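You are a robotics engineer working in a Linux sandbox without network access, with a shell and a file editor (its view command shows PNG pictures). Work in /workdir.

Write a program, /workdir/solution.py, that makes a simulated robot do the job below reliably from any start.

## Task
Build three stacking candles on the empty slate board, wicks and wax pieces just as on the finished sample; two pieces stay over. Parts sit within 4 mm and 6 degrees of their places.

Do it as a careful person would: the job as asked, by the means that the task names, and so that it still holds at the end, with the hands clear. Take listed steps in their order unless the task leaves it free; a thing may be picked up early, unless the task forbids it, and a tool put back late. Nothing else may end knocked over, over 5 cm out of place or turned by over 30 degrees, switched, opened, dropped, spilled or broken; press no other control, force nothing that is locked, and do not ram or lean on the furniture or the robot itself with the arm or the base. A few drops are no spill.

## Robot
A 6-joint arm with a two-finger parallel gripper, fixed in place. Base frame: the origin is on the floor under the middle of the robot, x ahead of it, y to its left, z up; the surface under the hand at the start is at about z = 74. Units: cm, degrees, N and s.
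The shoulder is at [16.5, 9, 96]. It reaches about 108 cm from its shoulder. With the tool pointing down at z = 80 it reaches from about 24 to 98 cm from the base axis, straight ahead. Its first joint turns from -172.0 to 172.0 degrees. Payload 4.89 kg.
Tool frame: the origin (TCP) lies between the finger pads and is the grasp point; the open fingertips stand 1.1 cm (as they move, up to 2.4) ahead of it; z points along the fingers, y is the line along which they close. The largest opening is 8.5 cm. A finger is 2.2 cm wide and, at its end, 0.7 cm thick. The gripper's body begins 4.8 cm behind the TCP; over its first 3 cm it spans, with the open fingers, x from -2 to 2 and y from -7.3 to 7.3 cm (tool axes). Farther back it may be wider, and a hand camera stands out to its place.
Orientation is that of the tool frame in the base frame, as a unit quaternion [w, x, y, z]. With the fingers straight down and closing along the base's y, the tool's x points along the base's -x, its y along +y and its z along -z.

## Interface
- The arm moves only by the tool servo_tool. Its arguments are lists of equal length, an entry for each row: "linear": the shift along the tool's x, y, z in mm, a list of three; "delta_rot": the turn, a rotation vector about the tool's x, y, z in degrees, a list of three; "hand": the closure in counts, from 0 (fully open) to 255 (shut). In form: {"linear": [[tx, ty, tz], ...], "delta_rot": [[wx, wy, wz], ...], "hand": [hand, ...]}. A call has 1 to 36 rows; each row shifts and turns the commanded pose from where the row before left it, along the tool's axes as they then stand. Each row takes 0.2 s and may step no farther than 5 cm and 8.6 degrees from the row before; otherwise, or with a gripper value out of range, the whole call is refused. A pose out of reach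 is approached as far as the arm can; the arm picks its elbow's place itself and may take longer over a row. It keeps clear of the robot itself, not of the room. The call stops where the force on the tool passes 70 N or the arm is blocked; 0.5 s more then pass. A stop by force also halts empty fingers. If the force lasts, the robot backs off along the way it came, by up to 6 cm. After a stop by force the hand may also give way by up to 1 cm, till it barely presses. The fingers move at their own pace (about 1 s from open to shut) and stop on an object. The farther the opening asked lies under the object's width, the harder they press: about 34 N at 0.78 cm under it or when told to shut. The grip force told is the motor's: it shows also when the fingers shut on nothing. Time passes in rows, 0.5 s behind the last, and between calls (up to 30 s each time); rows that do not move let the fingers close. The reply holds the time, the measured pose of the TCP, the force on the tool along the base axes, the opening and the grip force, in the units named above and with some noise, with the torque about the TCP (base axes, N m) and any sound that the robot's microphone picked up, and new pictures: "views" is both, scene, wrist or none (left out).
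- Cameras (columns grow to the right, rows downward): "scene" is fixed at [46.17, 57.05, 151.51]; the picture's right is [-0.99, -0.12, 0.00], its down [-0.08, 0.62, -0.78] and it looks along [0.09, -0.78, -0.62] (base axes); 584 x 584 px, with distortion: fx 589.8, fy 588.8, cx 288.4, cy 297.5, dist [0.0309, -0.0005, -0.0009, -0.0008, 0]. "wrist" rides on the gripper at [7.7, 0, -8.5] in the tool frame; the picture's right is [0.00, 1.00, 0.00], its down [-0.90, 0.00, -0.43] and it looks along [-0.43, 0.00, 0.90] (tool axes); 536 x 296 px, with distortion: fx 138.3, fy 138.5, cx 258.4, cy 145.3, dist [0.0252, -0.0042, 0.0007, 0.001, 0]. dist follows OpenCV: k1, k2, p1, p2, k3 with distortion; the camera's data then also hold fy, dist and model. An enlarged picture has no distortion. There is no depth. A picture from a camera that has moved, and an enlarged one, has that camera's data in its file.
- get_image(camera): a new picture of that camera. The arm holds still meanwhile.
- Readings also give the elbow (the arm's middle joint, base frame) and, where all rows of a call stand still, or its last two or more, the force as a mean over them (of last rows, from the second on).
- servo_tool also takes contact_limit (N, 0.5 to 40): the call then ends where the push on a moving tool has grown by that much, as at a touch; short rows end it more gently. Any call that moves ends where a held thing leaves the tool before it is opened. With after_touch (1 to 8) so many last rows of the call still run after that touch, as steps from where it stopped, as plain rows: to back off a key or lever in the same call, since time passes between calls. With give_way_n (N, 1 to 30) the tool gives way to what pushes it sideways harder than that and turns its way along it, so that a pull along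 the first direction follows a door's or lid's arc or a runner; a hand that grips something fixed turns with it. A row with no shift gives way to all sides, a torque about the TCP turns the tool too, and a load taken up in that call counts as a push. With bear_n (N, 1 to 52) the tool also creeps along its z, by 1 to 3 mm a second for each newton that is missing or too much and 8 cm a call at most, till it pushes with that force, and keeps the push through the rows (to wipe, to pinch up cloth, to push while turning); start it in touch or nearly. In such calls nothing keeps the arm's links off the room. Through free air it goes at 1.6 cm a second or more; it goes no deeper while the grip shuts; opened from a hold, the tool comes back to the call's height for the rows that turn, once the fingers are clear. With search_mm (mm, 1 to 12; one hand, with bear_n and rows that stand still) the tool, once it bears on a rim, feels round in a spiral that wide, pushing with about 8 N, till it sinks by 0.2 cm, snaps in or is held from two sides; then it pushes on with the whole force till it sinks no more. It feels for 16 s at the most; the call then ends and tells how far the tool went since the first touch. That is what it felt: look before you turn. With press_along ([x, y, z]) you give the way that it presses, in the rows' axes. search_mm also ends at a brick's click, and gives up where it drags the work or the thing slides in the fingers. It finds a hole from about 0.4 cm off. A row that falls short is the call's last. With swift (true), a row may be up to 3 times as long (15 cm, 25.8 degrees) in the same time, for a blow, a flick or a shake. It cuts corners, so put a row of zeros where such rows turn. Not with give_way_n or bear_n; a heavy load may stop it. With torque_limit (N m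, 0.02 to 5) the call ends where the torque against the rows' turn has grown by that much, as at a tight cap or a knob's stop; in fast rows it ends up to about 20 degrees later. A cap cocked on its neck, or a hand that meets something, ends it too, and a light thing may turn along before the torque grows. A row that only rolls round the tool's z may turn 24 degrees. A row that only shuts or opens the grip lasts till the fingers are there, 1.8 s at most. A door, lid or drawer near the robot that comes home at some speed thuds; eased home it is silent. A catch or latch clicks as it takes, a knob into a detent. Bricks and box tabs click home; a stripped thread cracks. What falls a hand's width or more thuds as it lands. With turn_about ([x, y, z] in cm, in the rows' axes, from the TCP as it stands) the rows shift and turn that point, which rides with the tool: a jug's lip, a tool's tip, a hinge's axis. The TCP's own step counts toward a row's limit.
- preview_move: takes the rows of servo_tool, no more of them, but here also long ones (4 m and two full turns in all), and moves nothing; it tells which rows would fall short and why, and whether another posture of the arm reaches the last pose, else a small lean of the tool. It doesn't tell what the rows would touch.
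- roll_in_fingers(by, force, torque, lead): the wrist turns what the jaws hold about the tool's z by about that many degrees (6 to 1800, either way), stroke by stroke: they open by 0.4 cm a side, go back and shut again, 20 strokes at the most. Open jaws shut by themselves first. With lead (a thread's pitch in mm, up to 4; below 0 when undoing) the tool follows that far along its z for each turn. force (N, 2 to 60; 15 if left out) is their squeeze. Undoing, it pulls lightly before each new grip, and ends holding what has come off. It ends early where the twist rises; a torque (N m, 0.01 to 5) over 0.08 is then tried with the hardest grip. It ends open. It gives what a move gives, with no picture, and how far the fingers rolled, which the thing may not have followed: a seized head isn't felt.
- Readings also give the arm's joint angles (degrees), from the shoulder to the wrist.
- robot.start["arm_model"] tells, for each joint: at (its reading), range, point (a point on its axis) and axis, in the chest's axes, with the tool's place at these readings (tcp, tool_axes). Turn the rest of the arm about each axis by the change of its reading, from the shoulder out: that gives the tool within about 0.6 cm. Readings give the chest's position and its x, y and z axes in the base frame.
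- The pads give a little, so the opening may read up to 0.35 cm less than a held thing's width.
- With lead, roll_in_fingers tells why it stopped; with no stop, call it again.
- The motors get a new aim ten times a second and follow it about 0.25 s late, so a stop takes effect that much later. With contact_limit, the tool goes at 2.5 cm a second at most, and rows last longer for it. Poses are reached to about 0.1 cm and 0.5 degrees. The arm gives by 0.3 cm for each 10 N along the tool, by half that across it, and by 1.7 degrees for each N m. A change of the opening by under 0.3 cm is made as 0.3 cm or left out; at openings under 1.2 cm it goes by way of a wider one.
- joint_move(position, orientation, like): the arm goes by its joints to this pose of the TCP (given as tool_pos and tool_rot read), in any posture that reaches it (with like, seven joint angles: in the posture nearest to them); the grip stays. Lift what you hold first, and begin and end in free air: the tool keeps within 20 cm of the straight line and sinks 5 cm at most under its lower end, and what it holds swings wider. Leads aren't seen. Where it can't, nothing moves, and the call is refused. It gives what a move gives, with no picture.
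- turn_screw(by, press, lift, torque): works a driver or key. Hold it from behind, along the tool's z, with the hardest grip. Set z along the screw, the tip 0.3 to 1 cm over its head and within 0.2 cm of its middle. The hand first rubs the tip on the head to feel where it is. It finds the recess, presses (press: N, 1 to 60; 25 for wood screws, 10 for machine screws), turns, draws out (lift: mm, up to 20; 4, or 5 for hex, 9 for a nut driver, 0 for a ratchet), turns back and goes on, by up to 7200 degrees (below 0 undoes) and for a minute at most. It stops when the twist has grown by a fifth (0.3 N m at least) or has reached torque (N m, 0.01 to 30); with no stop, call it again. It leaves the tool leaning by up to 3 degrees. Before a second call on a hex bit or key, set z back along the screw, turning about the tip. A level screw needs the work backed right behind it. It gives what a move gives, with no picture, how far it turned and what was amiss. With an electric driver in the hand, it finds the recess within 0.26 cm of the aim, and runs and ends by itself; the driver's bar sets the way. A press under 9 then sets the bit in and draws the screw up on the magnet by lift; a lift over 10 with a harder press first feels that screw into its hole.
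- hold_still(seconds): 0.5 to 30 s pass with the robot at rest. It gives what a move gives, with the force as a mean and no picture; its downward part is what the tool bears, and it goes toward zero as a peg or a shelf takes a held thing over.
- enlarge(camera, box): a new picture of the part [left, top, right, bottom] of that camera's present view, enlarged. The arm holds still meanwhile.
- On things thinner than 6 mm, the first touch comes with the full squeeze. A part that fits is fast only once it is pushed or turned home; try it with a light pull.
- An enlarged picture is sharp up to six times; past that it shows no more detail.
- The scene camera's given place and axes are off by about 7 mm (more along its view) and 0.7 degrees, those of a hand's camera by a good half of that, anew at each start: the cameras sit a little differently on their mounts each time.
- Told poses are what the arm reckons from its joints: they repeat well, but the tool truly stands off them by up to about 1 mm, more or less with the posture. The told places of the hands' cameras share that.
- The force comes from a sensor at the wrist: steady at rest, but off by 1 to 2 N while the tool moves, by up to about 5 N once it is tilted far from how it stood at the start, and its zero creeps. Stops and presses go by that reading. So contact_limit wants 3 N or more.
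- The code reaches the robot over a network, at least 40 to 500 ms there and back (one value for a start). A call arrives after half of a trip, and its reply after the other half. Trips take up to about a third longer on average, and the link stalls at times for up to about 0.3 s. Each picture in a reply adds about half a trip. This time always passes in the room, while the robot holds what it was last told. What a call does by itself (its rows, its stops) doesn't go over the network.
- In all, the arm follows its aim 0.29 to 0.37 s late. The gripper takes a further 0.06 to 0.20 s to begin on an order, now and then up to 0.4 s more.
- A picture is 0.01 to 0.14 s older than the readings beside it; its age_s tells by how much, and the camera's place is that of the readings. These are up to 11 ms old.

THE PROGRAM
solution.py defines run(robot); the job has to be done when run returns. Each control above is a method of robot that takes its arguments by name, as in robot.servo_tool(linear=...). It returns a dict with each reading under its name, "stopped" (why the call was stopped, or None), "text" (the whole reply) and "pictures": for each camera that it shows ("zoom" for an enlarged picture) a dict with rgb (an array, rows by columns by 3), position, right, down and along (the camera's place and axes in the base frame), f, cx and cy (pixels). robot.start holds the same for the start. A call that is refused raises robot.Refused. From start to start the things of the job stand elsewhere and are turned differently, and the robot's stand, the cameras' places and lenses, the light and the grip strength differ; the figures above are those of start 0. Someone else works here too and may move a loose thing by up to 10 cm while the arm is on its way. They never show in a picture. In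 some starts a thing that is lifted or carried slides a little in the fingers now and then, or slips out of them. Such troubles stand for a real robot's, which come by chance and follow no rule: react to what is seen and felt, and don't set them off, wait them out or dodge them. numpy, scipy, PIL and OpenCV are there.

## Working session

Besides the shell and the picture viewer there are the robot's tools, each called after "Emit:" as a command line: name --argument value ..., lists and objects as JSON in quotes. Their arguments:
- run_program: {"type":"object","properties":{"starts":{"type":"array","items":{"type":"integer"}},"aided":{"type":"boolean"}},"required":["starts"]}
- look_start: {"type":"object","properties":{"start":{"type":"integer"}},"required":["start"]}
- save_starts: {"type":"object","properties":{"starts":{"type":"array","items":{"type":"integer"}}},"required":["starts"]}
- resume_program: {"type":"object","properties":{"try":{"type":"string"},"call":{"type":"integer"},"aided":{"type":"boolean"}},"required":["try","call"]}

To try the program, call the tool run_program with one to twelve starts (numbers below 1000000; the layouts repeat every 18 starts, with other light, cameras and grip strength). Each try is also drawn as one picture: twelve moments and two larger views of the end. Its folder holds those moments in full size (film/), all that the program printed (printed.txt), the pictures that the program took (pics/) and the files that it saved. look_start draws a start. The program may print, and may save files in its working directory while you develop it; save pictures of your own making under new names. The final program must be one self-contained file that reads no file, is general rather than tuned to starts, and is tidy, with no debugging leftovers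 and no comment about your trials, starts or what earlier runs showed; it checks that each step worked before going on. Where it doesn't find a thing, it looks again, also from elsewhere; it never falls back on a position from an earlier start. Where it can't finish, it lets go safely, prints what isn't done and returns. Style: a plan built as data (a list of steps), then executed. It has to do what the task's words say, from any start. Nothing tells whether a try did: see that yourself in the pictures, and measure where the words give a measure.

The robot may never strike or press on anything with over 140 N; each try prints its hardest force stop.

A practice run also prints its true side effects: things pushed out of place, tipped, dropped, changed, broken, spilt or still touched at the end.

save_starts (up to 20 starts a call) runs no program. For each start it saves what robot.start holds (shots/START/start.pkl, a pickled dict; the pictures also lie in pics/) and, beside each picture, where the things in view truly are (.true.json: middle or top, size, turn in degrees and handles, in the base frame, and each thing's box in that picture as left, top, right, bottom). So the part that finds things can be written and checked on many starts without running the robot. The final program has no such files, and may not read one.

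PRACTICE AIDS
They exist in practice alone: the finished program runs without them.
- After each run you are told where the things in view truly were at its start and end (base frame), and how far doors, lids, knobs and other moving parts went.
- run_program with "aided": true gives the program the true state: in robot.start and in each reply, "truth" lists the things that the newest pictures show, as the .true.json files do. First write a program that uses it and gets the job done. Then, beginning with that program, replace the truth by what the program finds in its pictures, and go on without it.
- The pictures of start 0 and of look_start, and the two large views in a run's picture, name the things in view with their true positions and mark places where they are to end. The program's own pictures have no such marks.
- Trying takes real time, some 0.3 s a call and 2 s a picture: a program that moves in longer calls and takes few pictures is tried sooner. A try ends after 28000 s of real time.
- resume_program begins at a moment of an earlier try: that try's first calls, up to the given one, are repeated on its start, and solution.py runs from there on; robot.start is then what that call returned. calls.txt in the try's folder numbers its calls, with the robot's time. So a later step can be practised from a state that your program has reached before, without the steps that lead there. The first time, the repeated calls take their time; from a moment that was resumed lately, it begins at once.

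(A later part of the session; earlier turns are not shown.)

```bash
cd /workdir; cat src/d_arm.py src/e_scene.py
```

```text
# ----------------------------------------------------------------------------------------- arm
# For keeping clear of things, the hand and the arm are clouds of spheres (x, y, z, radius).

def packed(low, high, radius):
    """Spheres that fill a box."""
    return lattice(*[np.linspace(a + radius, b - radius, round((b - a - 2 * radius) / radius / 1.3) + 1)
                     for a, b in zip(low, high)], [radius])


def chain(start, end, radius):
    count = int(np.ceil(np.linalg.norm(np.subtract(end, start)) / radius)) + 1
    return np.linspace([*start, radius], [*end, radius], count)


def carried(frame, spheres):
    return np.column_stack([frame.out(spheres[:, :3]), spheres[:, 3]])


def fingertip(opening):
    """How far the fingertips stand ahead of the TCP."""
    return np.sqrt(5.7 ** 2 - (opening / 2 - 0.57) ** 2) - 3.3


def finger_spheres(opening):
    y, z = opening / 2, fingertip(opening)
    finger = np.concatenate([
        packed((-1.1, y, z - 3.75), (1.1, y + 0.7, z), 0.35),
        packed((-1.3, y + 0.3, z - 4.8), (1.3, y + 1.3, z - 1.2), 0.5),
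        *[chain((x, y + 0.8, z - 4.6), (x, y + 2.7, z - 5.3), 0.9) for x in (-0.4, 0.4)],
        chain((0, y + 2.7, z - 5.3), (0, 5.2 + opening / 8, -7), 1.1),
        *[chain((x, y + 0.6, z - 4.8), (x, 1.3, -8.1), 0.8) for x in (-1.2, 1.2)],
        chain((0, 5.2 + opening / 8, -7), (0, 3, -9.5), 1.1)])
    return np.concatenate([finger, finger * [1, -1, 1, 1]])


HAND_SPHERES = np.concatenate([
    packed((-3, -4.2, -11), (3, 4.2, -7.8), 1.5),
    chain((0, 0, -12.5), (0, 0, -WRIST_TO_TCP), 4.0),
    packed((-5.45, -2.1, -11.7), (-3.15, 2.1, -8.2), 0.55),
    carried(Frame(np.array([7.7, 0, -8.5]), turn([0, -25.4, 0])),
            packed((-1.3, -1.3, -2.6), (1.3, 1.3, 0), 0.55)),
    chain((8.5, 0, -11), (3, 0, -14), 0.8)])


def arm_spheres(tools, shoulder):
    """For each tool frame: the wrist and forearm, whether they get there, and the first joint."""
    along = np.array([tool.axes[:, 2] for tool in tools])
    wrist = np.array([tool.place for tool in tools]) - WRIST_TO_TCP * along
    x, y, _ = (wrist - shoulder).T
    swing = np.degrees(np.arctan2(y, x) - np.arcsin(np.minimum(WRIST_SIDE / np.hypot(x, y), 1)))
    side = direction(swing + 90)
    second = wrist - WRIST_LINK * unit(np.cross(along, side))
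    first = second - WRIST_SIDE * side
    reach = np.linalg.norm(first - shoulder, axis=1, keepdims=True)
    out = (first - shoulder) / reach
    ahead = (UPPER_ARM ** 2 - FOREARM ** 2 + reach ** 2) / (2 * reach)
    rise = np.sqrt(np.maximum(UPPER_ARM ** 2 - ahead ** 2, 0))
    elbow = shoulder + ahead * out + rise * np.cross(out, side)
    centres = np.concatenate([np.linspace(wrist, second, 3), np.linspace(second, first, 4)[1:],
                              np.linspace(first, elbow, 8)[1:]]).swapaxes(0, 1)
    within_reach = (reach[:, 0] < UPPER_ARM + FOREARM - 2) & (np.hypot(x, y) > WRIST_SIDE + 6)
    steady = abs((along * side).sum(axis=1)) < 0.9
    return np.pad(centres, ((0, 0), (0, 0), (0, 1)), constant_values=5.8), within_reach & steady, swing


class Arm:
    """Moves the hand, grips and takes pictures."""

    def __init__(self, robot):
        self.robot, self.reading, self.counts = robot, robot.start, 0
        self.shoulder = np.add(robot.start["chest position"], robot.start["arm_model"]["point"][0])
        self.whole_view = Shot.of(robot.start["pictures"]["wrist"])
        self.lens = self.tool.relative(self.whole_view.camera)
        self.mount = np.zeros(7)

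    @property
    def tool(self):
        rotation = Rotation.from_quat(np.roll(self.reading["tool_rot"], -1))
        return Frame(np.array(self.reading["tool_pos"], float), rotation.as_matrix())

    @property
    def swing(self):
        return self.reading["joint angles"][0]

    @property
    def pose(self):
        tool, roughly = self.tool, self.swing - self.reading["joint angles"][-1]
        heading = roughly + wrap(angle_of(tool.axes[:, 1]) - 90 - roughly)
        along = tool.axes[:, 2]
        return hand_pose(tool.place, heading, angle_of([-along[2], along @ direction(heading)]))

    @property
    def opening(self):
        return float(np.clip(self.reading["width"], 0, FULL_OPENING))

    def follow(self, poses, **options):
        """Goes through these poses, one to a row. Tells why it stopped early, if it did."""
        frames = [self.tool, *map(tool_frame, [*poses, poses[-1], poses[-1]])]
        rows = [before.relative(after) for before, after in itertools.pairwise(frames)]
        for first in range(0, len(rows), MAX_ROWS):
            batch = rows[first:first + MAX_ROWS]
            self.reading = self.robot.servo_tool(
                linear=[(10 * row.place).tolist() for row in batch],
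                delta_rot=[Rotation.from_matrix(row.axes).as_rotvec(degrees=True).tolist()
                           for row in batch],
                hand=[self.counts] * len(batch), **options)
            if self.reading["stopped"]:
                return self.reading["stopped"]
            if np.linalg.norm(self.tool.place - frames[first + len(batch)].place) > 1.5:
                return "it fell short"
        return None

    def move(self, *corners, step=3.5):
        """Goes through free air in straight lines, with a halt at each corner."""
        poses = []
        for start, end in itertools.pairwise([self.pose, *corners]):
            poses += [*between(start, end, step, 7.0), end]
        reason = self.follow(poses[:-1])
        if reason:
            raise Failed(f"the hand did not arrive ({reason})")

    def settle(self, pose):
        """Closes the last gap to a pose nearby."""
        for _ in range(3):
            if np.linalg.norm(self.tool.place - pose[:3]) < 0.04:
                break
            self.move(pose, step=1.0)

    def feel(self, pose, force, step=0.5):
        """Goes slowly to a pose, and tells whether a push of this force stopped it before."""
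        return self.follow(between(self.pose, pose, step, 3.0), contact_limit=force) is not None

    def grip(self, opening):
        self.counts = int(np.clip(round(255 - opening * COUNTS_PER_CM), 0, 255))
        self.reading = self.robot.servo_tool(linear=[[0, 0, 0]], delta_rot=[[0, 0, 0]],
                                             hand=[self.counts])

    def pause(self):
        self.reading = self.robot.hold_still(seconds=0.6)

    def snap(self, points, margin):
        """An enlarged picture of these points and of what lies within the margin around them."""
        view = replace(self.whole_view, camera=self.tool.carry(self.lens))
        pixels = view.project(np.reshape(points, (-1, 1, 3)) + margin * np.r_[np.eye(3), -np.eye(3)])
        low, high = pixels.min(axis=(0, 1)), pixels.max(axis=(0, 1))
        size = np.array(view.rgb.shape[1::-1], float)
        half = size / 2 * np.clip(max((high - low) / size), 1 / 6, 1)
        middle = np.clip((low + high) / 2, half, size - half)
        box = np.clip([*(middle - half), *(middle + half)], 0, [*size, *size])
        shot = Shot.of(self.robot.enlarge(camera="wrist", box=box.tolist())["pictures"]["zoom"])
        shot.camera.place = self.tool.place + shot.camera.axes @ self.lens.axes.T @ self.lens.place
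        fingers = carried(self.tool, finger_spheres(self.opening))
        return shot.corrected(self.mount).behind_spheres(fingers)
# --------------------------------------------------------------------------------------- scene

@dataclass
class Solid:
    """A block that stands on the origin of its frame, with its upright edges rounded."""
    frame: Frame
    size: tuple
    rounding: float = 0.0

    @staticmethod
    def under(frame, size, centre=(0, 0, 0)):
        """The block whose top has its middle at this point of the frame."""
        return Solid(Frame(frame.out(centre - UP * size[2]), frame.axes), size)

    @staticmethod
    def post(frame, radius, height):
        return Solid(frame, (2 * radius, 2 * radius, height), radius)

    def grown(self, margin):
        return Solid(self.frame.carry(Frame(-UP * margin)), np.add(self.size, 2 * margin), self.rounding)

    @property
    def top(self):
        return self.corners()[:, 2].max()

    def corners(self):
        flat = (circle(self.rounding, 0, 12)[:, None] + rectangle(
            self.size[0] - 2 * self.rounding, self.size[1] - 2 * self.rounding)[:, 0]).reshape(-1, 3)
        return self.frame.out(np.concatenate([flat, flat + UP * self.size[2]]))

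    def distance(self, points):
        x, y, z = np.moveaxis(abs(self.frame.into(points) - UP * self.size[2] / 2), -1, 0)
        x, y = x - self.size[0] / 2 + self.rounding, y - self.size[1] / 2 + self.rounding
        return outside(outside(x, y) - self.rounding, z - self.size[2] / 2)


def outside(a, b):
    """The signed distance from the corner of the plane where both a and b are negative."""
    return np.hypot(np.maximum(a, 0), np.maximum(b, 0)) + np.minimum(np.maximum(a, b), 0)


@dataclass(eq=False)
class Piece:
    shape: Shape
    colour: np.ndarray
    frame: Frame

    @property
    def solid(self):
        return Solid.post(self.frame, self.shape.radius, self.shape.height)

    @property
    def middle(self):
        return self.frame.out(UP * self.shape.height / 2)

    @property
    def points(self):
        return self.frame.out(self.shape.rings.reshape(-1, 3))

    @property
    def spheres(self):
        radius, height = self.shape.radius, self.shape.height
        return np.concatenate([np.column_stack([circle(radius - 0.5, z, 12), [0.6] * 12])
                               for z in (0.6, height - 0.6)])


@dataclass(eq=False)
class Wick:
    """Its frame stands at its foot, with z along it."""
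    length: float
    frame: Frame

    @property
    def solid(self):
        return Solid.post(self.frame, WICK_RADIUS, self.length)

    @property
    def tip(self):
        return self.frame.out(UP * self.length)

    @property
    def points(self):
        return self.solid.corners()

    @property
    def spheres(self):
        return chain(UP * WICK_RADIUS, UP * (self.length - WICK_RADIUS), WICK_RADIUS + 0.05)

    def at(self, z):
        """The point of its axis at this height."""
        axis = self.frame.axes[:, 2]
        return self.frame.place + axis * (z - self.frame.place[2]) / axis[2]


@dataclass(eq=False)
class Layer:
    """A piece as the sample shows it, with its seat on the board, and the loose one that is like it."""
    shape: Shape
    colour: np.ndarray
    seat: Frame
    piece: Piece = None
    placed: bool = False


@dataclass(eq=False)
class Candle:
    number: int
    wick: Wick
    layers: list

    @property
    def socket(self):
        return SOCKETS[self.number - 1]

    def upright_wick(self, board):
        return Wick(self.wick.length, board.carry(Frame(self.socket - UP * SOCKET_DEPTH)))

    @property
    def pieces(self):
        return [layer.piece for layer in self.layers if layer.placed]


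@dataclass
class Scene:
    """What is known of the workplace. Until it has been looked over, anything may stand on it."""
    table: Frame
    board: Frame = None
    sample: Frame = None
    rack: Frame = None
    wicks: list = field(default_factory=list)
    kit: list = field(default_factory=list)  # all pieces
    loose: list = field(default_factory=list)  # those that are known to lie on the table
    candles: list = field(default_factory=list)

    @property
    def things(self):
        return [*self.wicks, *self.loose, *[p for candle in self.candles for p in candle.pieces]]

    @property
    def needed(self):
        """The loose pieces that belong on a candle."""
        return [layer.piece for candle in self.candles for layer in candle.layers
                if layer.piece in self.loose]

    def room(self):
        length, depth = TABLE_SIZE
        return [Solid.under(self.table, (400, depth, 80)),
                Solid.under(self.table, (400, 40, 200), (0, depth / 2 + 20, 120)),
                Solid.under(self.table, (400, 2 * WINDOW_DEPTH, 90), (0, depth / 2, SILL_TOP + 90)),
                Solid.under(self.table, (400, 2 * SILL_DEPTH, SILL_TOP - SILL_UNDER),
                            (0, depth / 2, SILL_TOP)),
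                Solid.under(self.table, (80, 120, 15), (length / 2 + 46, 0, 15))]

    def sample_candles(self):
        return [Solid.post(self.sample.carry(Frame(socket)), SHAPES["disc"].radius,
                           max(WICK_LENGTHS) - SOCKET_DEPTH) for socket in SOCKETS]

    def stands(self):
        return [Solid.under(self.board, BOARD_SIZE), Solid.under(self.rack, RACK_SIZE),
                Solid.under(self.sample, BOARD_SIZE), *self.sample_candles()]

    def solids(self, without=()):
        if not self.wicks:
            return [*self.room(), Solid(self.table, (*TABLE_SIZE, max(WICK_LENGTHS) + 2))]
        return [*self.room(), *self.stands(), *[t.solid for t in self.things if t not in without]]

    def move_stand(self, name, frame):
        """Notes where a board or the rack now is. What stands on it has gone along."""
        old = getattr(self, name)
        for thing in self.things:
            if within(*old.into(thing.frame.place)[:2], RACK_SIZE if name == "rack" else BOARD_SIZE):
                thing.frame = frame.carry(old.relative(thing.frame))
        setattr(self, name, frame)


@dataclass
class Room:
    """Tells where the hand, with this opening and this load, stays clear of these solids."""
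    solids: list
    shoulder: np.ndarray
    opening: float
    load: np.ndarray = field(default_factory=lambda: np.zeros((0, 4)))
    swing_limit: float = SWING_LIMIT

    def clearance(self, poses):
        """The least distance to anything, up to 3 cm, at each pose; -inf where out of reach."""
        poses = np.reshape(poses, (-1, 5))
        tools = [tool_frame(pose) for pose in poses]
        hand = np.concatenate([finger_spheres(self.opening), HAND_SPHERES, self.load])
        arm, reachable, swing = arm_spheres(tools, self.shoulder)
        spheres = np.concatenate([[carried(tool, hand) for tool in tools], arm], axis=1)
        low = (spheres[..., :3] - spheres[..., 3:]).min(axis=1) - 3
        high = (spheres[..., :3] + spheres[..., 3:]).max(axis=1) + 3
        reachable &= (abs(swing) < self.swing_limit) & (abs(swing - poses[:, 3]) < 160)
        gaps = np.where(reachable, 3.0, -np.inf)
        for solid in self.solids:
            corners = solid.corners()
            near = ((low < corners.max(axis=0)) & (high > corners.min(axis=0))).all(1) & (gaps > -3)
            if near.any():
                distance = solid.distance(spheres[near, :, :3]) - spheres[near, :, 3]
                gaps[near] = np.minimum(gaps[near], distance.min(axis=1))
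        return gaps

    def rising(self, poses, rise):
        """The least clearance on the way straight up from each of these poses."""
        return np.min([self.clearance(shifted(np.array(poses), UP * z))
                       for z in np.linspace(0, rise, int(rise / 1.3) + 2)], axis=0)

    def route(self, start, goal, inward, margin=1.6):
        """The corners of the shortest clear way by places above and behind its ends, if any."""
        ends = np.array([start, goal])
        tight = np.minimum(self.clearance(ends), margin) - 0.15
        nodes = np.array([shifted(end, UP * rise + back * distance) for end in ends
                          for back in (-direction(end[3]), inward)
                          for rise, distance in lattice([0, 4, 9, 17, 28], [0, 6, 13, 24])])
        nodes = np.concatenate([ends, np.unique(nodes[self.clearance(nodes) > margin], axis=0)])

        def is_clear(a, b):
            poses = between(a, b, 1.0, 2.5)
            from_ends = np.linalg.norm(poses[:, None, :3] - ends[:, :3], axis=2)
            needed = np.minimum((np.maximum(tight, -2) + 0.12 * from_ends).min(axis=1), margin)
            return all((self.clearance(poses[k::4]) >= needed[k::4]).all()
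                       for k in range(min(4, len(poses))))

        def cost(a, b):
            return np.linalg.norm((nodes[a] - nodes[b]) * [1, 1, 1, 0.3, 0.3])

        queue, done = [(0.0, 0.0, [0])], set()
        while queue:
            _, spent, way = heapq.heappop(queue)
            if way[-1] in done or (len(way) > 1 and not is_clear(*nodes[way[-2:]])):
                continue
            if way[-1] == 1:
                return list(nodes[way[1:]])
            done.add(way[-1])
            for node in set(range(len(nodes))) - done:
                total = spent + cost(way[-1], node) + 4
                heapq.heappush(queue, (total + cost(node, 1), total, [*way, node]))
        return []
```

```bash
cd /workdir; cat src/f_look.py src/g_sample.py
```

```text
# ------------------------------------------------------------------------------------- looking

DETOURS = (0, 0, 14, -14, 24, -24)  # by how many degrees each attempt comes from another side


class Worker:
    """The arm, what it holds and what it knows of the scene."""

    def __init__(self, robot):
        self.arm = Arm(robot)
        shots = [Shot.of(robot.start["pictures"][camera]) for camera in ("scene", "wrist")]
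        self.scene = Scene(spot_table(shots)[1])
        self.held, self.hold = None, None  # a thing, and its frame within that of the tool
        self.attempt = 0  # how often the present step has failed

    @property
    def detour(self):
        return DETOURS[self.attempt]

    @property
    def to_wall(self):
        """The heading that faces the wall."""
        return wrap(self.scene.table.yaw + 90)

    def facing(self, board):
        """The heading that faces a board's long side squarely."""
        return self.to_wall + wrap(board.yaw + 90 - self.to_wall, 180)

    def room(self):
        room = Room(self.scene.solids([self.held]), self.arm.shoulder, self.arm.opening)
        return replace(room, load=carried(self.hold, self.held.spheres)) if self.held else room

    def travel(self, goal):
        """Goes round the things in the way; slowly, where it has to pass close by them."""
        room = replace(self.room(), swing_limit=max(SWING_LIMIT, abs(self.arm.swing) + 2))
        for margin, step in ((1.6, 3.5), (0.7, 1.2)):
            corners = room.route(self.arm.pose, goal, -direction(self.to_wall), margin)
            if corners:
                return self.arm.move(*corners, step=step)
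        raise Failed("there is no clear way for the hand")

    def face(self, target, spot, heading, lean):
        """Brings the target to this spot of the tool frame, from the nearest clear direction."""
        changes = lattice(span(60, 15), np.arange(0, 41, 10), [0, 3, 7, 12])
        changes = changes[np.argsort(np.linalg.norm(changes * [1, 1.2, 3], axis=1), kind="stable")]
        poses = np.array([putting(spot + UP * back, target, heading + self.detour + swing,
                                  min(lean + more, 45)) for swing, more, back in changes])
        room = self.room()
        for batch in np.array_split(poses, 10):
            for pose in batch[room.clearance(batch) > 1.8][:1]:
                return self.travel(pose)
        raise Failed("there is no clear place to look from")

    def both_sides(self, target, spot, heading, lean, swing):
        """Faces the target from the left and from the right, and yields at each halt."""
        for side in sorted((heading - swing, heading + swing), key=lambda h: abs(h - self.arm.pose[3])):
            yield self.face(target, spot, side, lean)

    def snap(self, points, margin, *subjects):
        """A picture in which the things that stand before the subjects are marked as hidden."""
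        shot = self.arm.snap(points, margin)
        if self.held:
            self.held.frame = self.arm.tool.carry(self.hold)
        eye = shot.camera.place
        depth = min((apart(subject.frame.place, eye) for subject in subjects), default=np.inf)
        return shot.behind(thing.points for thing in {*self.scene.things, self.held} - {None, *subjects}
                           if apart(thing.frame.place, eye) < depth - 1)


def stations(worker):
    """Takes the hand along the table, high above it. Yields how far along it is at each halt."""
    side = -1 if worker.scene.table.into(worker.arm.tool.place)[0] > 0 else 1
    for along in side * span(44, 22):
        target = worker.scene.table.out([along - worker.detour / 4, -2.5, 0])
        worker.face(target, (1.5, 0, 31), worker.to_wall - worker.detour * 0.7, 0)
        yield along


def overview(worker):
    """Wide pictures of the whole table."""
    if not worker.held:
        worker.arm.grip(FULL_OPENING)
    depth = TABLE_SIZE[1] / 2
    return [worker.arm.snap(worker.scene.table.out([[along, -depth, 3], [along, depth, 3]]), 4.5)
            for along in stations(worker)]


def table_view(shots, table, height):
    return TopView.of(shots, Frame(table.place + UP * height, table.axes), TABLE_SIZE, 0.5)


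def find_board(shots, table, apart_from):
    rough = spot_board(table_view(shots, table, BOARD_SIZE[2]), apart_from)[1]
    return locate(shots, BOARD_EDGES, rough, 1.5, 3)


def find_rack(shots, scene):
    boards = [Solid.under(frame, BOARD_SIZE).corners() for frame in (scene.board, scene.sample)]
    view = table_view([shot.behind(boards) for shot in shots], scene.table, RACK_SIZE[2])
    return locate(shots, RACK_EDGES, spot_rack(view)[1], 3.0, 6)


def find_stands(worker):
    """Finds the table, the empty board, the sample and the rack, and calibrates the camera."""
    worker.scene, worker.arm.mount = Scene(worker.scene.table), np.zeros(7)
    scene, shots = worker.scene, overview(worker)
    board = spot_board(table_view(shots, scene.table, BOARD_SIZE[2]))[1]
    board, mount = align(shots, BOARD_EDGES, board, (1, 1, 0, 0, 0, 3), 1, mount_spread=MOUNT_SPREAD)
    shots = [shot.corrected(mount) for shot in shots]
    if edge_support(shots, BOARD_EDGES, board) < 0.5:
        raise Failed("the empty board is not in view")
    scene.table = align(shots, TABLE_EDGES, scene.table, (3, 3, 0, 0, 0, 2), 4)[0]
    scene.board = numbered(shots, board)
    scene.sample = numbered(shots, find_board(shots, scene.table, apart_from=board))
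    scene.rack = find_rack(shots, scene)
    scene.wicks = [Wick(max(WICK_LENGTHS), scene.rack.carry(Frame(hole - UP * RACK_DEPTH)))
                   for hole in RACK_HOLES]
    worker.arm.mount = mount
    calibrate(worker)


def calibrate(worker):
    """Finds how the hand camera truly sits, from the saucers as seen from several sides."""
    scene, shots = worker.scene, []
    for swing, lean, spot in ((65, 15, (-1, 0, 14)), (35, 30, (3.5, 0, 12)), (0, 35, (4.5, 0, 11.5)),
                              (0, 0, (-3, 0, 12)), (0, -15, (-6.5, 0, 13)), (-35, 30, (7, 0, 19)),
                              (-65, 10, (1, 0, 22))):
        worker.face(scene.board.place, spot, worker.to_wall + swing, lean)
        shots.append(worker.arm.snap(scene.board.out(SOCKETS), SAUCER_RADIUS + 1))
    board, mount = align(shots, SAUCERS, scene.board, (0.5, 0.5, 0.1, 0, 0, 1), 0.6,
                         mount_spread=MOUNT_SPREAD)
    if edge_support([shot.corrected(mount) for shot in shots], SAUCERS, board) < 0.6:
        raise Failed("the pictures of the saucers do not agree")
    scene.board, worker.arm.mount = board, worker.arm.mount + mount


def track_stands(scene, shots):
    """Notices if a board or the rack is no longer where it stood."""
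    for name, model, find in (
            ("board", BOARD_EDGES, lambda: find_board(shots, scene.table, scene.sample)),
            ("sample", BOARD_EDGES, lambda: find_board(shots, scene.table, scene.board)),
            ("rack", RACK_EDGES, lambda: find_rack(shots, scene))):
        old, new = getattr(scene, name), find()
        if edge_support(shots, model, new) > edge_support(shots, model, old) + 0.2:
            scene.move_stand(name, Frame.level([*new.place[:2], old.place[2]],
                                               old.yaw + wrap(new.yaw - old.yaw, 180)))


def identify(shots, place):
    """The piece that these pictures show near that place, if any."""
    frames = {shape: locate(shots, shape, Frame(place), 2.0, shape.period / 2)
              for shape in SHAPES.values()}
    supports = {shape: edge_support(shots, shape, frame) for shape, frame in frames.items()}
    *_, second, shape = sorted(supports, key=supports.get)
    if supports[shape] < max(0.36, 1.1 * supports[second]) or not shows_hole(shots, shape, frames[shape]):
        return None
    return Piece(shape, colour_of(shots, shape, frames[shape]), frames[shape])


def recognize(scene, seen, held):
    """The piece of the kit, of those whose place is unknown, that is most like the one seen."""
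    alike = [piece for piece in scene.kit
             if piece.shape is seen.shape and piece not in (held, *scene.things)]
    piece = min(alike, key=lambda piece: np.linalg.norm(piece.colour - seen.colour), default=seen)
    piece.frame = seen.frame
    return piece


def find_pieces(worker):
    """Looks closely, from two sides, wherever the wide pictures show something round and new."""
    scene, wide = worker.scene, overview(worker)
    track_stands(scene, wide)
    stands = [solid.corners() for solid in scene.stands()]
    places = spot_pieces([shot.behind(stands) for shot in wide], scene.table)
    gaps = {piece: apart(places, piece.frame.place).min(initial=np.inf) for piece in scene.loose}
    scene.loose = [piece for piece, gap in gaps.items() if gap < 1.2 and piece in scene.kit]
    places = [place for place in [*places, *[p.frame.place for p, gap in gaps.items() if gap >= 1.2]]
              if all(apart(place, piece.middle) > 2 for piece in scene.loose)]
    shots = [[] for _ in places]
    for along in stations(worker) if places else ():
        for place, views in zip(places, shots):
            if abs(np.clip(scene.table.into(place)[0], -43, 43) - along) < 22.1:
                views.append(worker.arm.snap(place + UP * 2, 4.5).behind(stands))
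    for place, views in zip(places, shots):
        seen = identify(views, place)
        if seen and all(apart(seen.middle, piece.middle) > 3 for piece in scene.loose):
            scene.loose.append(recognize(scene, seen, worker.held))


def fit_wick(shots, model, foot):
    """The frame of a wick that stands in a hole with its foot about there."""
    turns = [turn([x, y, 0]) for x, y in lattice(span(4.8, 0.6), span(4.8, 0.6)) if np.hypot(x, y) < 5]
    frame = scan(shots, model, turns, foot + lattice(span(0.2, 0.1), span(0.2, 0.1), [0.0]), 0.12)
    return align(shots, model, frame, (0.1, 0.1, 0, 1, 1, 0), 0.15)[0]


def wick_support(shots, bare, frame):
    """How well the pictures bear out both this upper stretch of a wick and its tip."""
    tip = replace(bare, low=max(bare.low, bare.length - 2.2))
    return min(edge_support(shots, stretch, frame) for stretch in (bare, tip))


def wicks_in_rack(worker):
    """Looks at the rack from two sides, and gives the wicks that stand in it."""
    scene, longest, feet = worker.scene, max(WICK_LENGTHS), RACK_HOLES - UP * RACK_DEPTH
    racks, views = [], [[] for _ in feet]
    for _ in worker.both_sides(scene.rack.place + UP * 8, (0, 0, 16), worker.to_wall, 25, 40):
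        racks.append(worker.arm.snap(scene.rack.out(block(RACK_SIZE)), 1.5))
        for foot, shots in zip(scene.rack.out(feet), views):
            shots.append(worker.arm.snap(foot + np.outer([2, longest], UP), 1.0))
    scene.move_stand("rack", locate(racks, RACK_EDGES, scene.rack, 1.5, 4))
    wicks = []
    for foot, shots in zip(scene.rack.out(feet), views):
        frame = fit_wick(shots, Stick(longest, 2.5, min(WICK_LENGTHS) - 0.6), foot)
        lengths = [n for n in WICK_LENGTHS if wick_support(shots, Stick(n, 2.5, n), frame) > 0.35]
        if lengths:
            wicks.append(Wick(max(lengths), frame))
    return wicks


def find_wicks(worker):
    wicks = wicks_in_rack(worker)
    if sorted(wick.length for wick in wicks) != list(WICK_LENGTHS):
        raise Failed("the rack does not show three different wicks")
    worker.scene.wicks = wicks
# -------------------------------------------------------------------------- reading the sample

def view_sample(worker):
    """Finds just where the sample stands, and yields a level picture of each of its candles."""
    scene, front = worker.scene, worker.facing(worker.scene.sample)
    candles = [solid.corners() for solid in scene.sample_candles()]
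    shots = [worker.arm.snap(scene.sample.out(block(BOARD_SIZE)), 1.0).behind(candles)
             for _ in worker.both_sides(scene.sample.place + UP * 7, (1, 0, 16), front, 38, 14)]
    scene.sample = locate(shots, BOARD_EDGES, scene.sample, 1.0, 3)
    for socket in scene.sample.out(SOCKETS):
        worker.face(socket + UP * 9, (-7.7, 0, 9.9), front, 45)
        yield worker.arm.snap([socket, socket + UP * 17], 3.5)


def read_stack(shot, socket):
    """For each length of wick, the stack of shapes that explains the picture best, and how well.

    A piece should show its edges and be of one colour, which differs from the one below.
    """
    heights = np.arange(0, max(WICK_LENGTHS) - WICK_SURPLUS + 0.1, HEIGHT_STEP)
    places = socket + np.outer(heights, UP)
    edges = {shape: edge_scores([shot], Stacked(shape), [
        turn(UP * yaw) for yaw in span(shape.period / 2, 5)], places, 0.3).max(axis=0)
        for shape in SHAPES.values()}
    front = direction(angle_of(shot.camera.place - socket) + span(24, 6)) * 2.0 + UP * HEIGHT_STEP / 2
    hues = hue_of(np.median(read_at(shot.rgb, shot.project(places[:, None] + front)), axis=1))
    stacks = {0: (0.0, [], None)}
    for level, shape in itertools.product(range(len(heights)), SHAPES.values()):
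        top = level + round(shape.height / HEIGHT_STEP)
        if level in stacks and top < len(heights):
            merit, shapes, below = stacks[level]
            hue = np.median(hues[level:top], axis=0)
            merit += shape.height * (edges[shape][level] - 0.3)
            merit -= HEIGHT_STEP * np.minimum(np.linalg.norm(hues[level:top] - hue, axis=1), 0.6).sum()
            merit += 0 if below is None else 2 * min(np.linalg.norm(hue - below) - 0.3, 0)
            if top not in stacks or merit > stacks[top][0]:
                stacks[top] = (merit, [*shapes, shape], hue)
    return {length: stacks[round((length - WICK_SURPLUS) / HEIGHT_STEP)][:2]
            for length in WICK_LENGTHS}


def read_turns(worker, layers):
    """Finds how the pieces with corners or ribs are turned, from the top of a candle down."""
    sample, above = worker.scene.sample, []
    for layer in reversed(layers):
        shape = layer.shape
        piece = Piece(shape, layer.colour, sample.carry(layer.seat))
        if shape.period:
            shots = [worker.arm.snap(piece.middle, 3).behind(above) for _ in worker.both_sides(
                piece.middle, (0, 0, 10), worker.facing(sample), 25, 22)]
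            piece.frame = locate(shots, Stacked(shape), piece.frame, 0.3, shape.period / 2)
            layer.seat = Frame.level(layer.seat.place,
                                     TURN_STEP * round((piece.frame.yaw - sample.yaw) / TURN_STEP))
        above.append(piece.points - UP * 0.15)


def match_pieces(layers, pieces):
    """Gives each layer the loose piece of its shape and colour."""
    if len(pieces) != len(layers) + SPARE_PIECES:
        raise Failed(f"the sample shows {len(layers)} pieces, and {len(pieces)} are seen on the table")
    misfit = np.array([[np.sum((layer.colour - piece.colour) ** 2) + 10 * (layer.shape != piece.shape)
                        for piece in pieces] for layer in layers])
    rows, columns = linear_sum_assignment(misfit)
    if misfit[rows, columns].max() > 0.62 ** 2:
        raise Failed("a piece of the sample is like none on the table")
    for layer, column in zip(layers, columns):
        layer.piece = pieces[column]


def read_sample(worker):
    """Reads which wick and which pieces make up each candle of the sample."""
    scene, shots = worker.scene, list(view_sample(worker))
    readings = [read_stack(shot, socket) for shot, socket in zip(shots, scene.sample.out(SOCKETS))]
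    wicks = max(itertools.permutations(scene.wicks),
                key=lambda order: sum(r[wick.length][0] for r, wick in zip(readings, order)))
    candles = [Candle(number, wick, []) for number, wick in enumerate(wicks, 1)]
    for candle, shot, reading in zip(candles, shots, readings):
        seat = Frame(candle.socket)
        for shape in reading[candle.wick.length][1]:
            colour = colour_of([shot], shape, scene.sample.carry(seat), stacked=True)
            candle.layers.append(Layer(shape, colour, seat))
            seat = Frame(seat.place + UP * shape.height)
    match_pieces([layer for candle in candles for layer in candle.layers], scene.loose)
    for candle in candles:
        read_turns(worker, candle.layers)
    scene.candles, scene.kit = candles, list(scene.loose)
```

```bash
cd /workdir; cat src/h_handle.py
```

```text
# ------------------------------------------------------------------------------------ handling

WORK_LEANS = (35, 40, 30, 22)  # for threading, in order of preference
OTHER_LEANS = (20, 0, 10, 30, 35, 40, 25, 15, 5, 45)
GRIP_DEPTH = 1.0  # how far the fingertips reach past the axis of what they grip
GRIP_GAP, SQUEEZE = 1.8, 1.2  # how much wider the fingers open, and how much narrower they shut
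WICK_GRIP = 3.0  # how far above the rack a wick is gripped
HOVER, TIGHTEST = 5.0, 0.25
MAX_SKEW = 12.0
TOUCH = 5.0


def pinch_spot(width):
    """The point of the tool frame that lies on the axis of a gripped thing."""
    return UP * (fingertip(width) - GRIP_DEPTH)


def grip_height(shape, lean):
    """A piece is gripped at its waist, but with the fingers clear of what it stands on."""
    lean = np.radians(lean)
    return max(shape.waist, 0.25 + GRIP_DEPTH * np.cos(lean) + FINGER_WIDTH / 2 * abs(np.sin(lean)))


def grasp_pose(shape, place, heading, lean):
    return putting(pinch_spot(shape.width), place + UP * grip_height(shape, lean), heading, lean)


def flat_heading(shape, yaw, near):
    """The nearest heading at which the fingers close on two flat sides of a piece."""
    return near + wrap(yaw + shape.period / 2 + 90 - near, shape.period) if shape.period else near


def roomiest(room, poses, rise, near):
    """Of these poses, one with room to rise and a heading near this one, and its clearance."""
    gaps = room.rising(poses, rise)
    best = np.argmax(np.minimum(gaps, 1.2) - abs(np.array(poses)[:, 3] - near) / 200 - (gaps < TIGHTEST))
    return gaps[best], poses[best]


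def best_grasp(worker, solids, piece, lean, rise, near, loaded=False):
    """The best pose for holding a piece where it stands and lifting it, and its clearance."""
    shape, frame = piece.shape, piece.frame
    headings = flat_heading(shape, frame.yaw, near) + span(180, shape.period or 15)
    poses = [grasp_pose(shape, frame.place, heading, lean) for heading in headings]
    room = Room([solid for solid in solids if solid.top > frame.place[2] + 0.3],
                worker.arm.shoulder, shape.width + GRIP_GAP)
    if loaded:
        room.load = carried(tool_frame(poses[0]).relative(frame), piece.spheres)
    return roomiest(room, poses, rise, near)


def pick_up(worker, solids, piece, lean):
    return best_grasp(worker, solids, piece, lean, HOVER, worker.to_wall + 3 * worker.detour)


def has_way_out(worker, solids, piece, pose, margin):
    """Whether a piece that is taken in this pose can be carried off."""
    room = Room(solids, worker.arm.shoulder, piece.shape.width + GRIP_GAP,
                carried(tool_frame(pose).relative(piece.frame), piece.spheres))
    open_air = hand_pose(worker.scene.table.out([0, -TABLE_SIZE[1] / 3, 28]), worker.to_wall, pose[4])
    return bool(room.route(shifted(pose, UP * HOVER), open_air, -direction(worker.to_wall), margin))


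def any_grasp(worker, solids, piece):
    """The best pose for just carrying a piece off, if there is one, and its clearance.

    A piece with flat sides may also be taken high up, or askew: the closing fingers square it.
    """
    shape, options = piece.shape, []
    liberties = lattice([0, shape.height / 2 - 0.9], [0, -MAX_SKEW, MAX_SKEW])
    for (high, skew), lean in itertools.product(liberties if shape.prism else [(0, 0)], OTHER_LEANS):
        as_if = replace(piece, frame=piece.frame.carry(Frame.level(UP * high, skew)))
        gap, pose = pick_up(worker, solids, as_if, lean)
        options.append((min(gap, 1.2) - 0.3 * bool(skew) - 0.3 * high, gap, pose))
    return next(((gap, pose) for _, gap, pose in sorted(options, key=lambda option: -option[0])
                 if gap > TIGHTEST and has_way_out(worker, solids, piece, pose, 0.8)), (0, None))


def delivery(worker, solids, board, candle, layer, lean):
    """The pose that sets a piece on its seat, and the clearance on the way down from the tip."""
    seated, wick = replace(layer.piece, frame=board.carry(layer.seat)), candle.upright_wick(board)
    return best_grasp(worker, [*solids, wick.solid], seated, lean,
                      wick.tip[2] + 1.2 - seated.frame.place[2], worker.facing(board), loaded=True)


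def working_grasp(worker, scene, candle, layer):
    """A pose for taking a piece from which it can also be threaded, or None if there is none."""
    piece, options = layer.piece, []
    solids, beside_wick = scene.solids([piece]), scene.solids([piece, candle.wick])
    for rank, lean in enumerate(WORK_LEANS):
        gap, pose = pick_up(worker, solids, piece, lean)
        if gap > TIGHTEST:
            gap = min(gap, 1.6 * delivery(worker, beside_wick, scene.board, candle, layer, lean)[0])
        if gap > 0.55 and has_way_out(worker, solids, piece, pose, 1.6):
            if gap > 1.0:
                return pose
            options.append((gap - 0.1 * rank, pose))
    return max(options, key=lambda option: option[0], default=(0, None))[1]


def upright_lean(hold):
    x, _, z = hold.axes[:, 2]
    return angle_of([-z, -x])


def upright_pose(hold, place, heading):
    """The hand pose that stands the held thing upright at this place."""
    return putting(hold.place, place, heading, upright_lean(hold))


def width_of(thing):
    return thing.shape.width if isinstance(thing, Piece) else 2 * WICK_RADIUS


def close_on(worker, thing):
    """Grips a thing that is between the fingers, which bring it to their middle."""
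    arm, width = worker.arm, width_of(thing)
    arm.grip(max(width - SQUEEZE, 0))
    if not width - 0.4 < arm.opening < width + 0.3:
        arm.grip(width + GRIP_GAP)
        draw_back(worker)
        raise Failed("the fingers did not close on it as they should")
    worker.held, worker.hold = thing, arm.tool.relative(thing.frame)
    worker.hold.place[1] = 0


def is_holding(worker):
    return worker.held and worker.arm.opening > width_of(worker.held) - 0.45


def drawn_back(pose):
    return shifted(pose, UP * 3 - direction(pose[3]) * 4.5)


def draw_back(worker):
    worker.arm.move(drawn_back(worker.arm.pose), step=1.5)


def let_go(worker):
    thing, worker.held = worker.held, None
    thing.frame = worker.arm.tool.carry(worker.hold)
    worker.arm.grip(max(width_of(thing), worker.arm.opening) + GRIP_GAP)


def lower(worker, pose, slow=0.7):
    """Goes down to a pose, the last stretch slowly. Tells by how much a touch left it short."""
    arm = worker.arm
    if arm.pose[2] < pose[2] + slow + 0.3 or not arm.feel(shifted(pose, UP * slow), TOUCH + 2):
        arm.feel(pose, TOUCH, step=0.12)
    return arm.pose[2] - pose[2]


def take_piece(worker, piece, pose):
    """Looks at a loose piece from above and from between the fingers, and lifts it."""
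    arm, shape = worker.arm, piece.shape
    square = flat_heading(shape, piece.frame.yaw, pose[3])
    liberty = pose - grasp_pose(shape, piece.frame.place, square, pose[4])
    arm.grip(shape.width + GRIP_GAP)
    worker.travel(shifted(pose, UP * HOVER))
    shots = [worker.snap(piece.middle, shape.radius + 1.3, piece)]
    frame = locate(shots, shape, piece.frame, 0.8, min(shape.period / 2, 10))
    present = edge_support(shots, shape, frame) > 0.35
    if present:
        pose = grasp_pose(shape, frame.place, flat_heading(shape, frame.yaw, square), pose[4]) + liberty
        arm.move(shifted(pose, UP * (HOVER - 0.5)))
        present = not arm.feel(pose, TOUCH + 2)
    if present:
        arm.settle(pose)
        shots.append(worker.snap(piece.middle, shape.radius + 0.8, piece))
        frame = align(shots, shape, frame, (0.2, 0.2, 0.08, 0, 0, 2 * bool(shape.period)), 0.15)[0]
        present = edge_support(shots[1:], shape, frame) > 0.3
    worker.scene.loose.remove(piece)
    if not present:
        arm.move(shifted(pose, UP * HOVER))
        raise Failed("the piece is not where it was")
    piece.frame = Frame.level(frame.place, frame.yaw + liberty[3])
    close_on(worker, piece)
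    arm.move(shifted(pose, UP * HOVER), step=1.5)


def check_hold(worker):
    """Finds how the piece sits in the fingers by now: it may have slid down in them, and swung."""
    piece, shape, tool = worker.held, worker.held.shape, worker.arm.tool
    piece.frame, basis = tool.carry(worker.hold), turn(UP * worker.arm.pose[3])
    shots = [worker.snap([piece.middle, piece.middle - UP * 1.5], shape.radius + 0.8, piece)]

    def fitted(start, handicap):
        spread = (0.15, 0.05, 0.3, 0, 3, 2 * bool(shape.period))
        frame = align(shots, shape, start, spread, 0.2, basis)[0]
        return edge_support(shots, shape, frame) - handicap, frame

    fits = [fitted(piece.frame, 0)]
    middles = piece.middle + lattice(span(0.6, 0.2), [0], span(1.2, 0.08) - 0.9) @ basis.T
    for swing in span(16, 4) if fits[0][0] < 0.68 else ():
        axes = turn(basis[:, 1] * swing) @ piece.frame.axes
        start = scan(shots, shape, [axes], middles - axes[:, 2] * shape.height / 2, 0.1)
        fits.append(fitted(start, 0.05 + 0.01 * abs(swing)))
    support, frame = max(fits, key=lambda fit: fit[0])
    if not is_holding(worker) or support < 0.3:
        raise Failed("the piece does not sit in the fingers as it should")
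    worker.hold, piece.frame = tool.relative(frame), frame


def has_slid(worker):
    """Whether the piece hangs too low or too much askew in the fingers to be threaded."""
    shape, lean = worker.held.shape, upright_lean(worker.hold)
    drop = worker.hold.into(pinch_spot(shape.width))[2] - grip_height(shape, lean)
    return drop > 1.0 or not min(WORK_LEANS) - 4 < lean < max(WORK_LEANS) + 4


def free_places(table, solids, near):
    """Places on the table with room all around, the nearest first."""
    places = table.out(lattice(*[span(size / 2 - 6, 2) for size in TABLE_SIZE], [0.0]))
    gaps = np.min([solid.distance(places + UP) for solid in solids], axis=0)
    places, gaps = places[gaps > 4], gaps[gaps > 4]
    return places[np.argsort(apart(places, near) - 5 * np.minimum(gaps, 7))]


def set_down(worker, obstacles=()):
    """Puts the piece on a free place where it can be taken for threading despite these obstacles."""
    arm, piece = worker.arm, worker.held
    room = Room([*worker.scene.solids([piece])[1:], *obstacles], arm.shoulder,
                piece.shape.width + GRIP_GAP)

    def standing(place, heading):
        return putting(worker.hold.place, place, heading, min(upright_lean(worker.hold), 44))

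    places = free_places(worker.scene.table, room.solids, arm.tool.place)
    for place, swing in itertools.product(places, (0, -30, 30)):
        heading = worker.to_wall + swing
        later = grasp_pose(piece.shape, place, heading, WORK_LEANS[0])
        if room.rising([standing(place, heading), later], HOVER).min() > 1.5:
            break
    else:
        raise Failed("there is no free place on the table")
    worker.travel(standing(place + UP * HOVER, heading))
    with suppress(Failed):
        check_hold(worker)
    arm.move(standing(place + UP * 3, heading))
    lower(worker, standing(place - UP * 0.2, heading))
    let_go(worker)
    piece.frame = Frame.level(place, piece.frame.yaw)
    worker.scene.loose.append(piece)
    arm.move(shifted(arm.pose, UP * HOVER))
```

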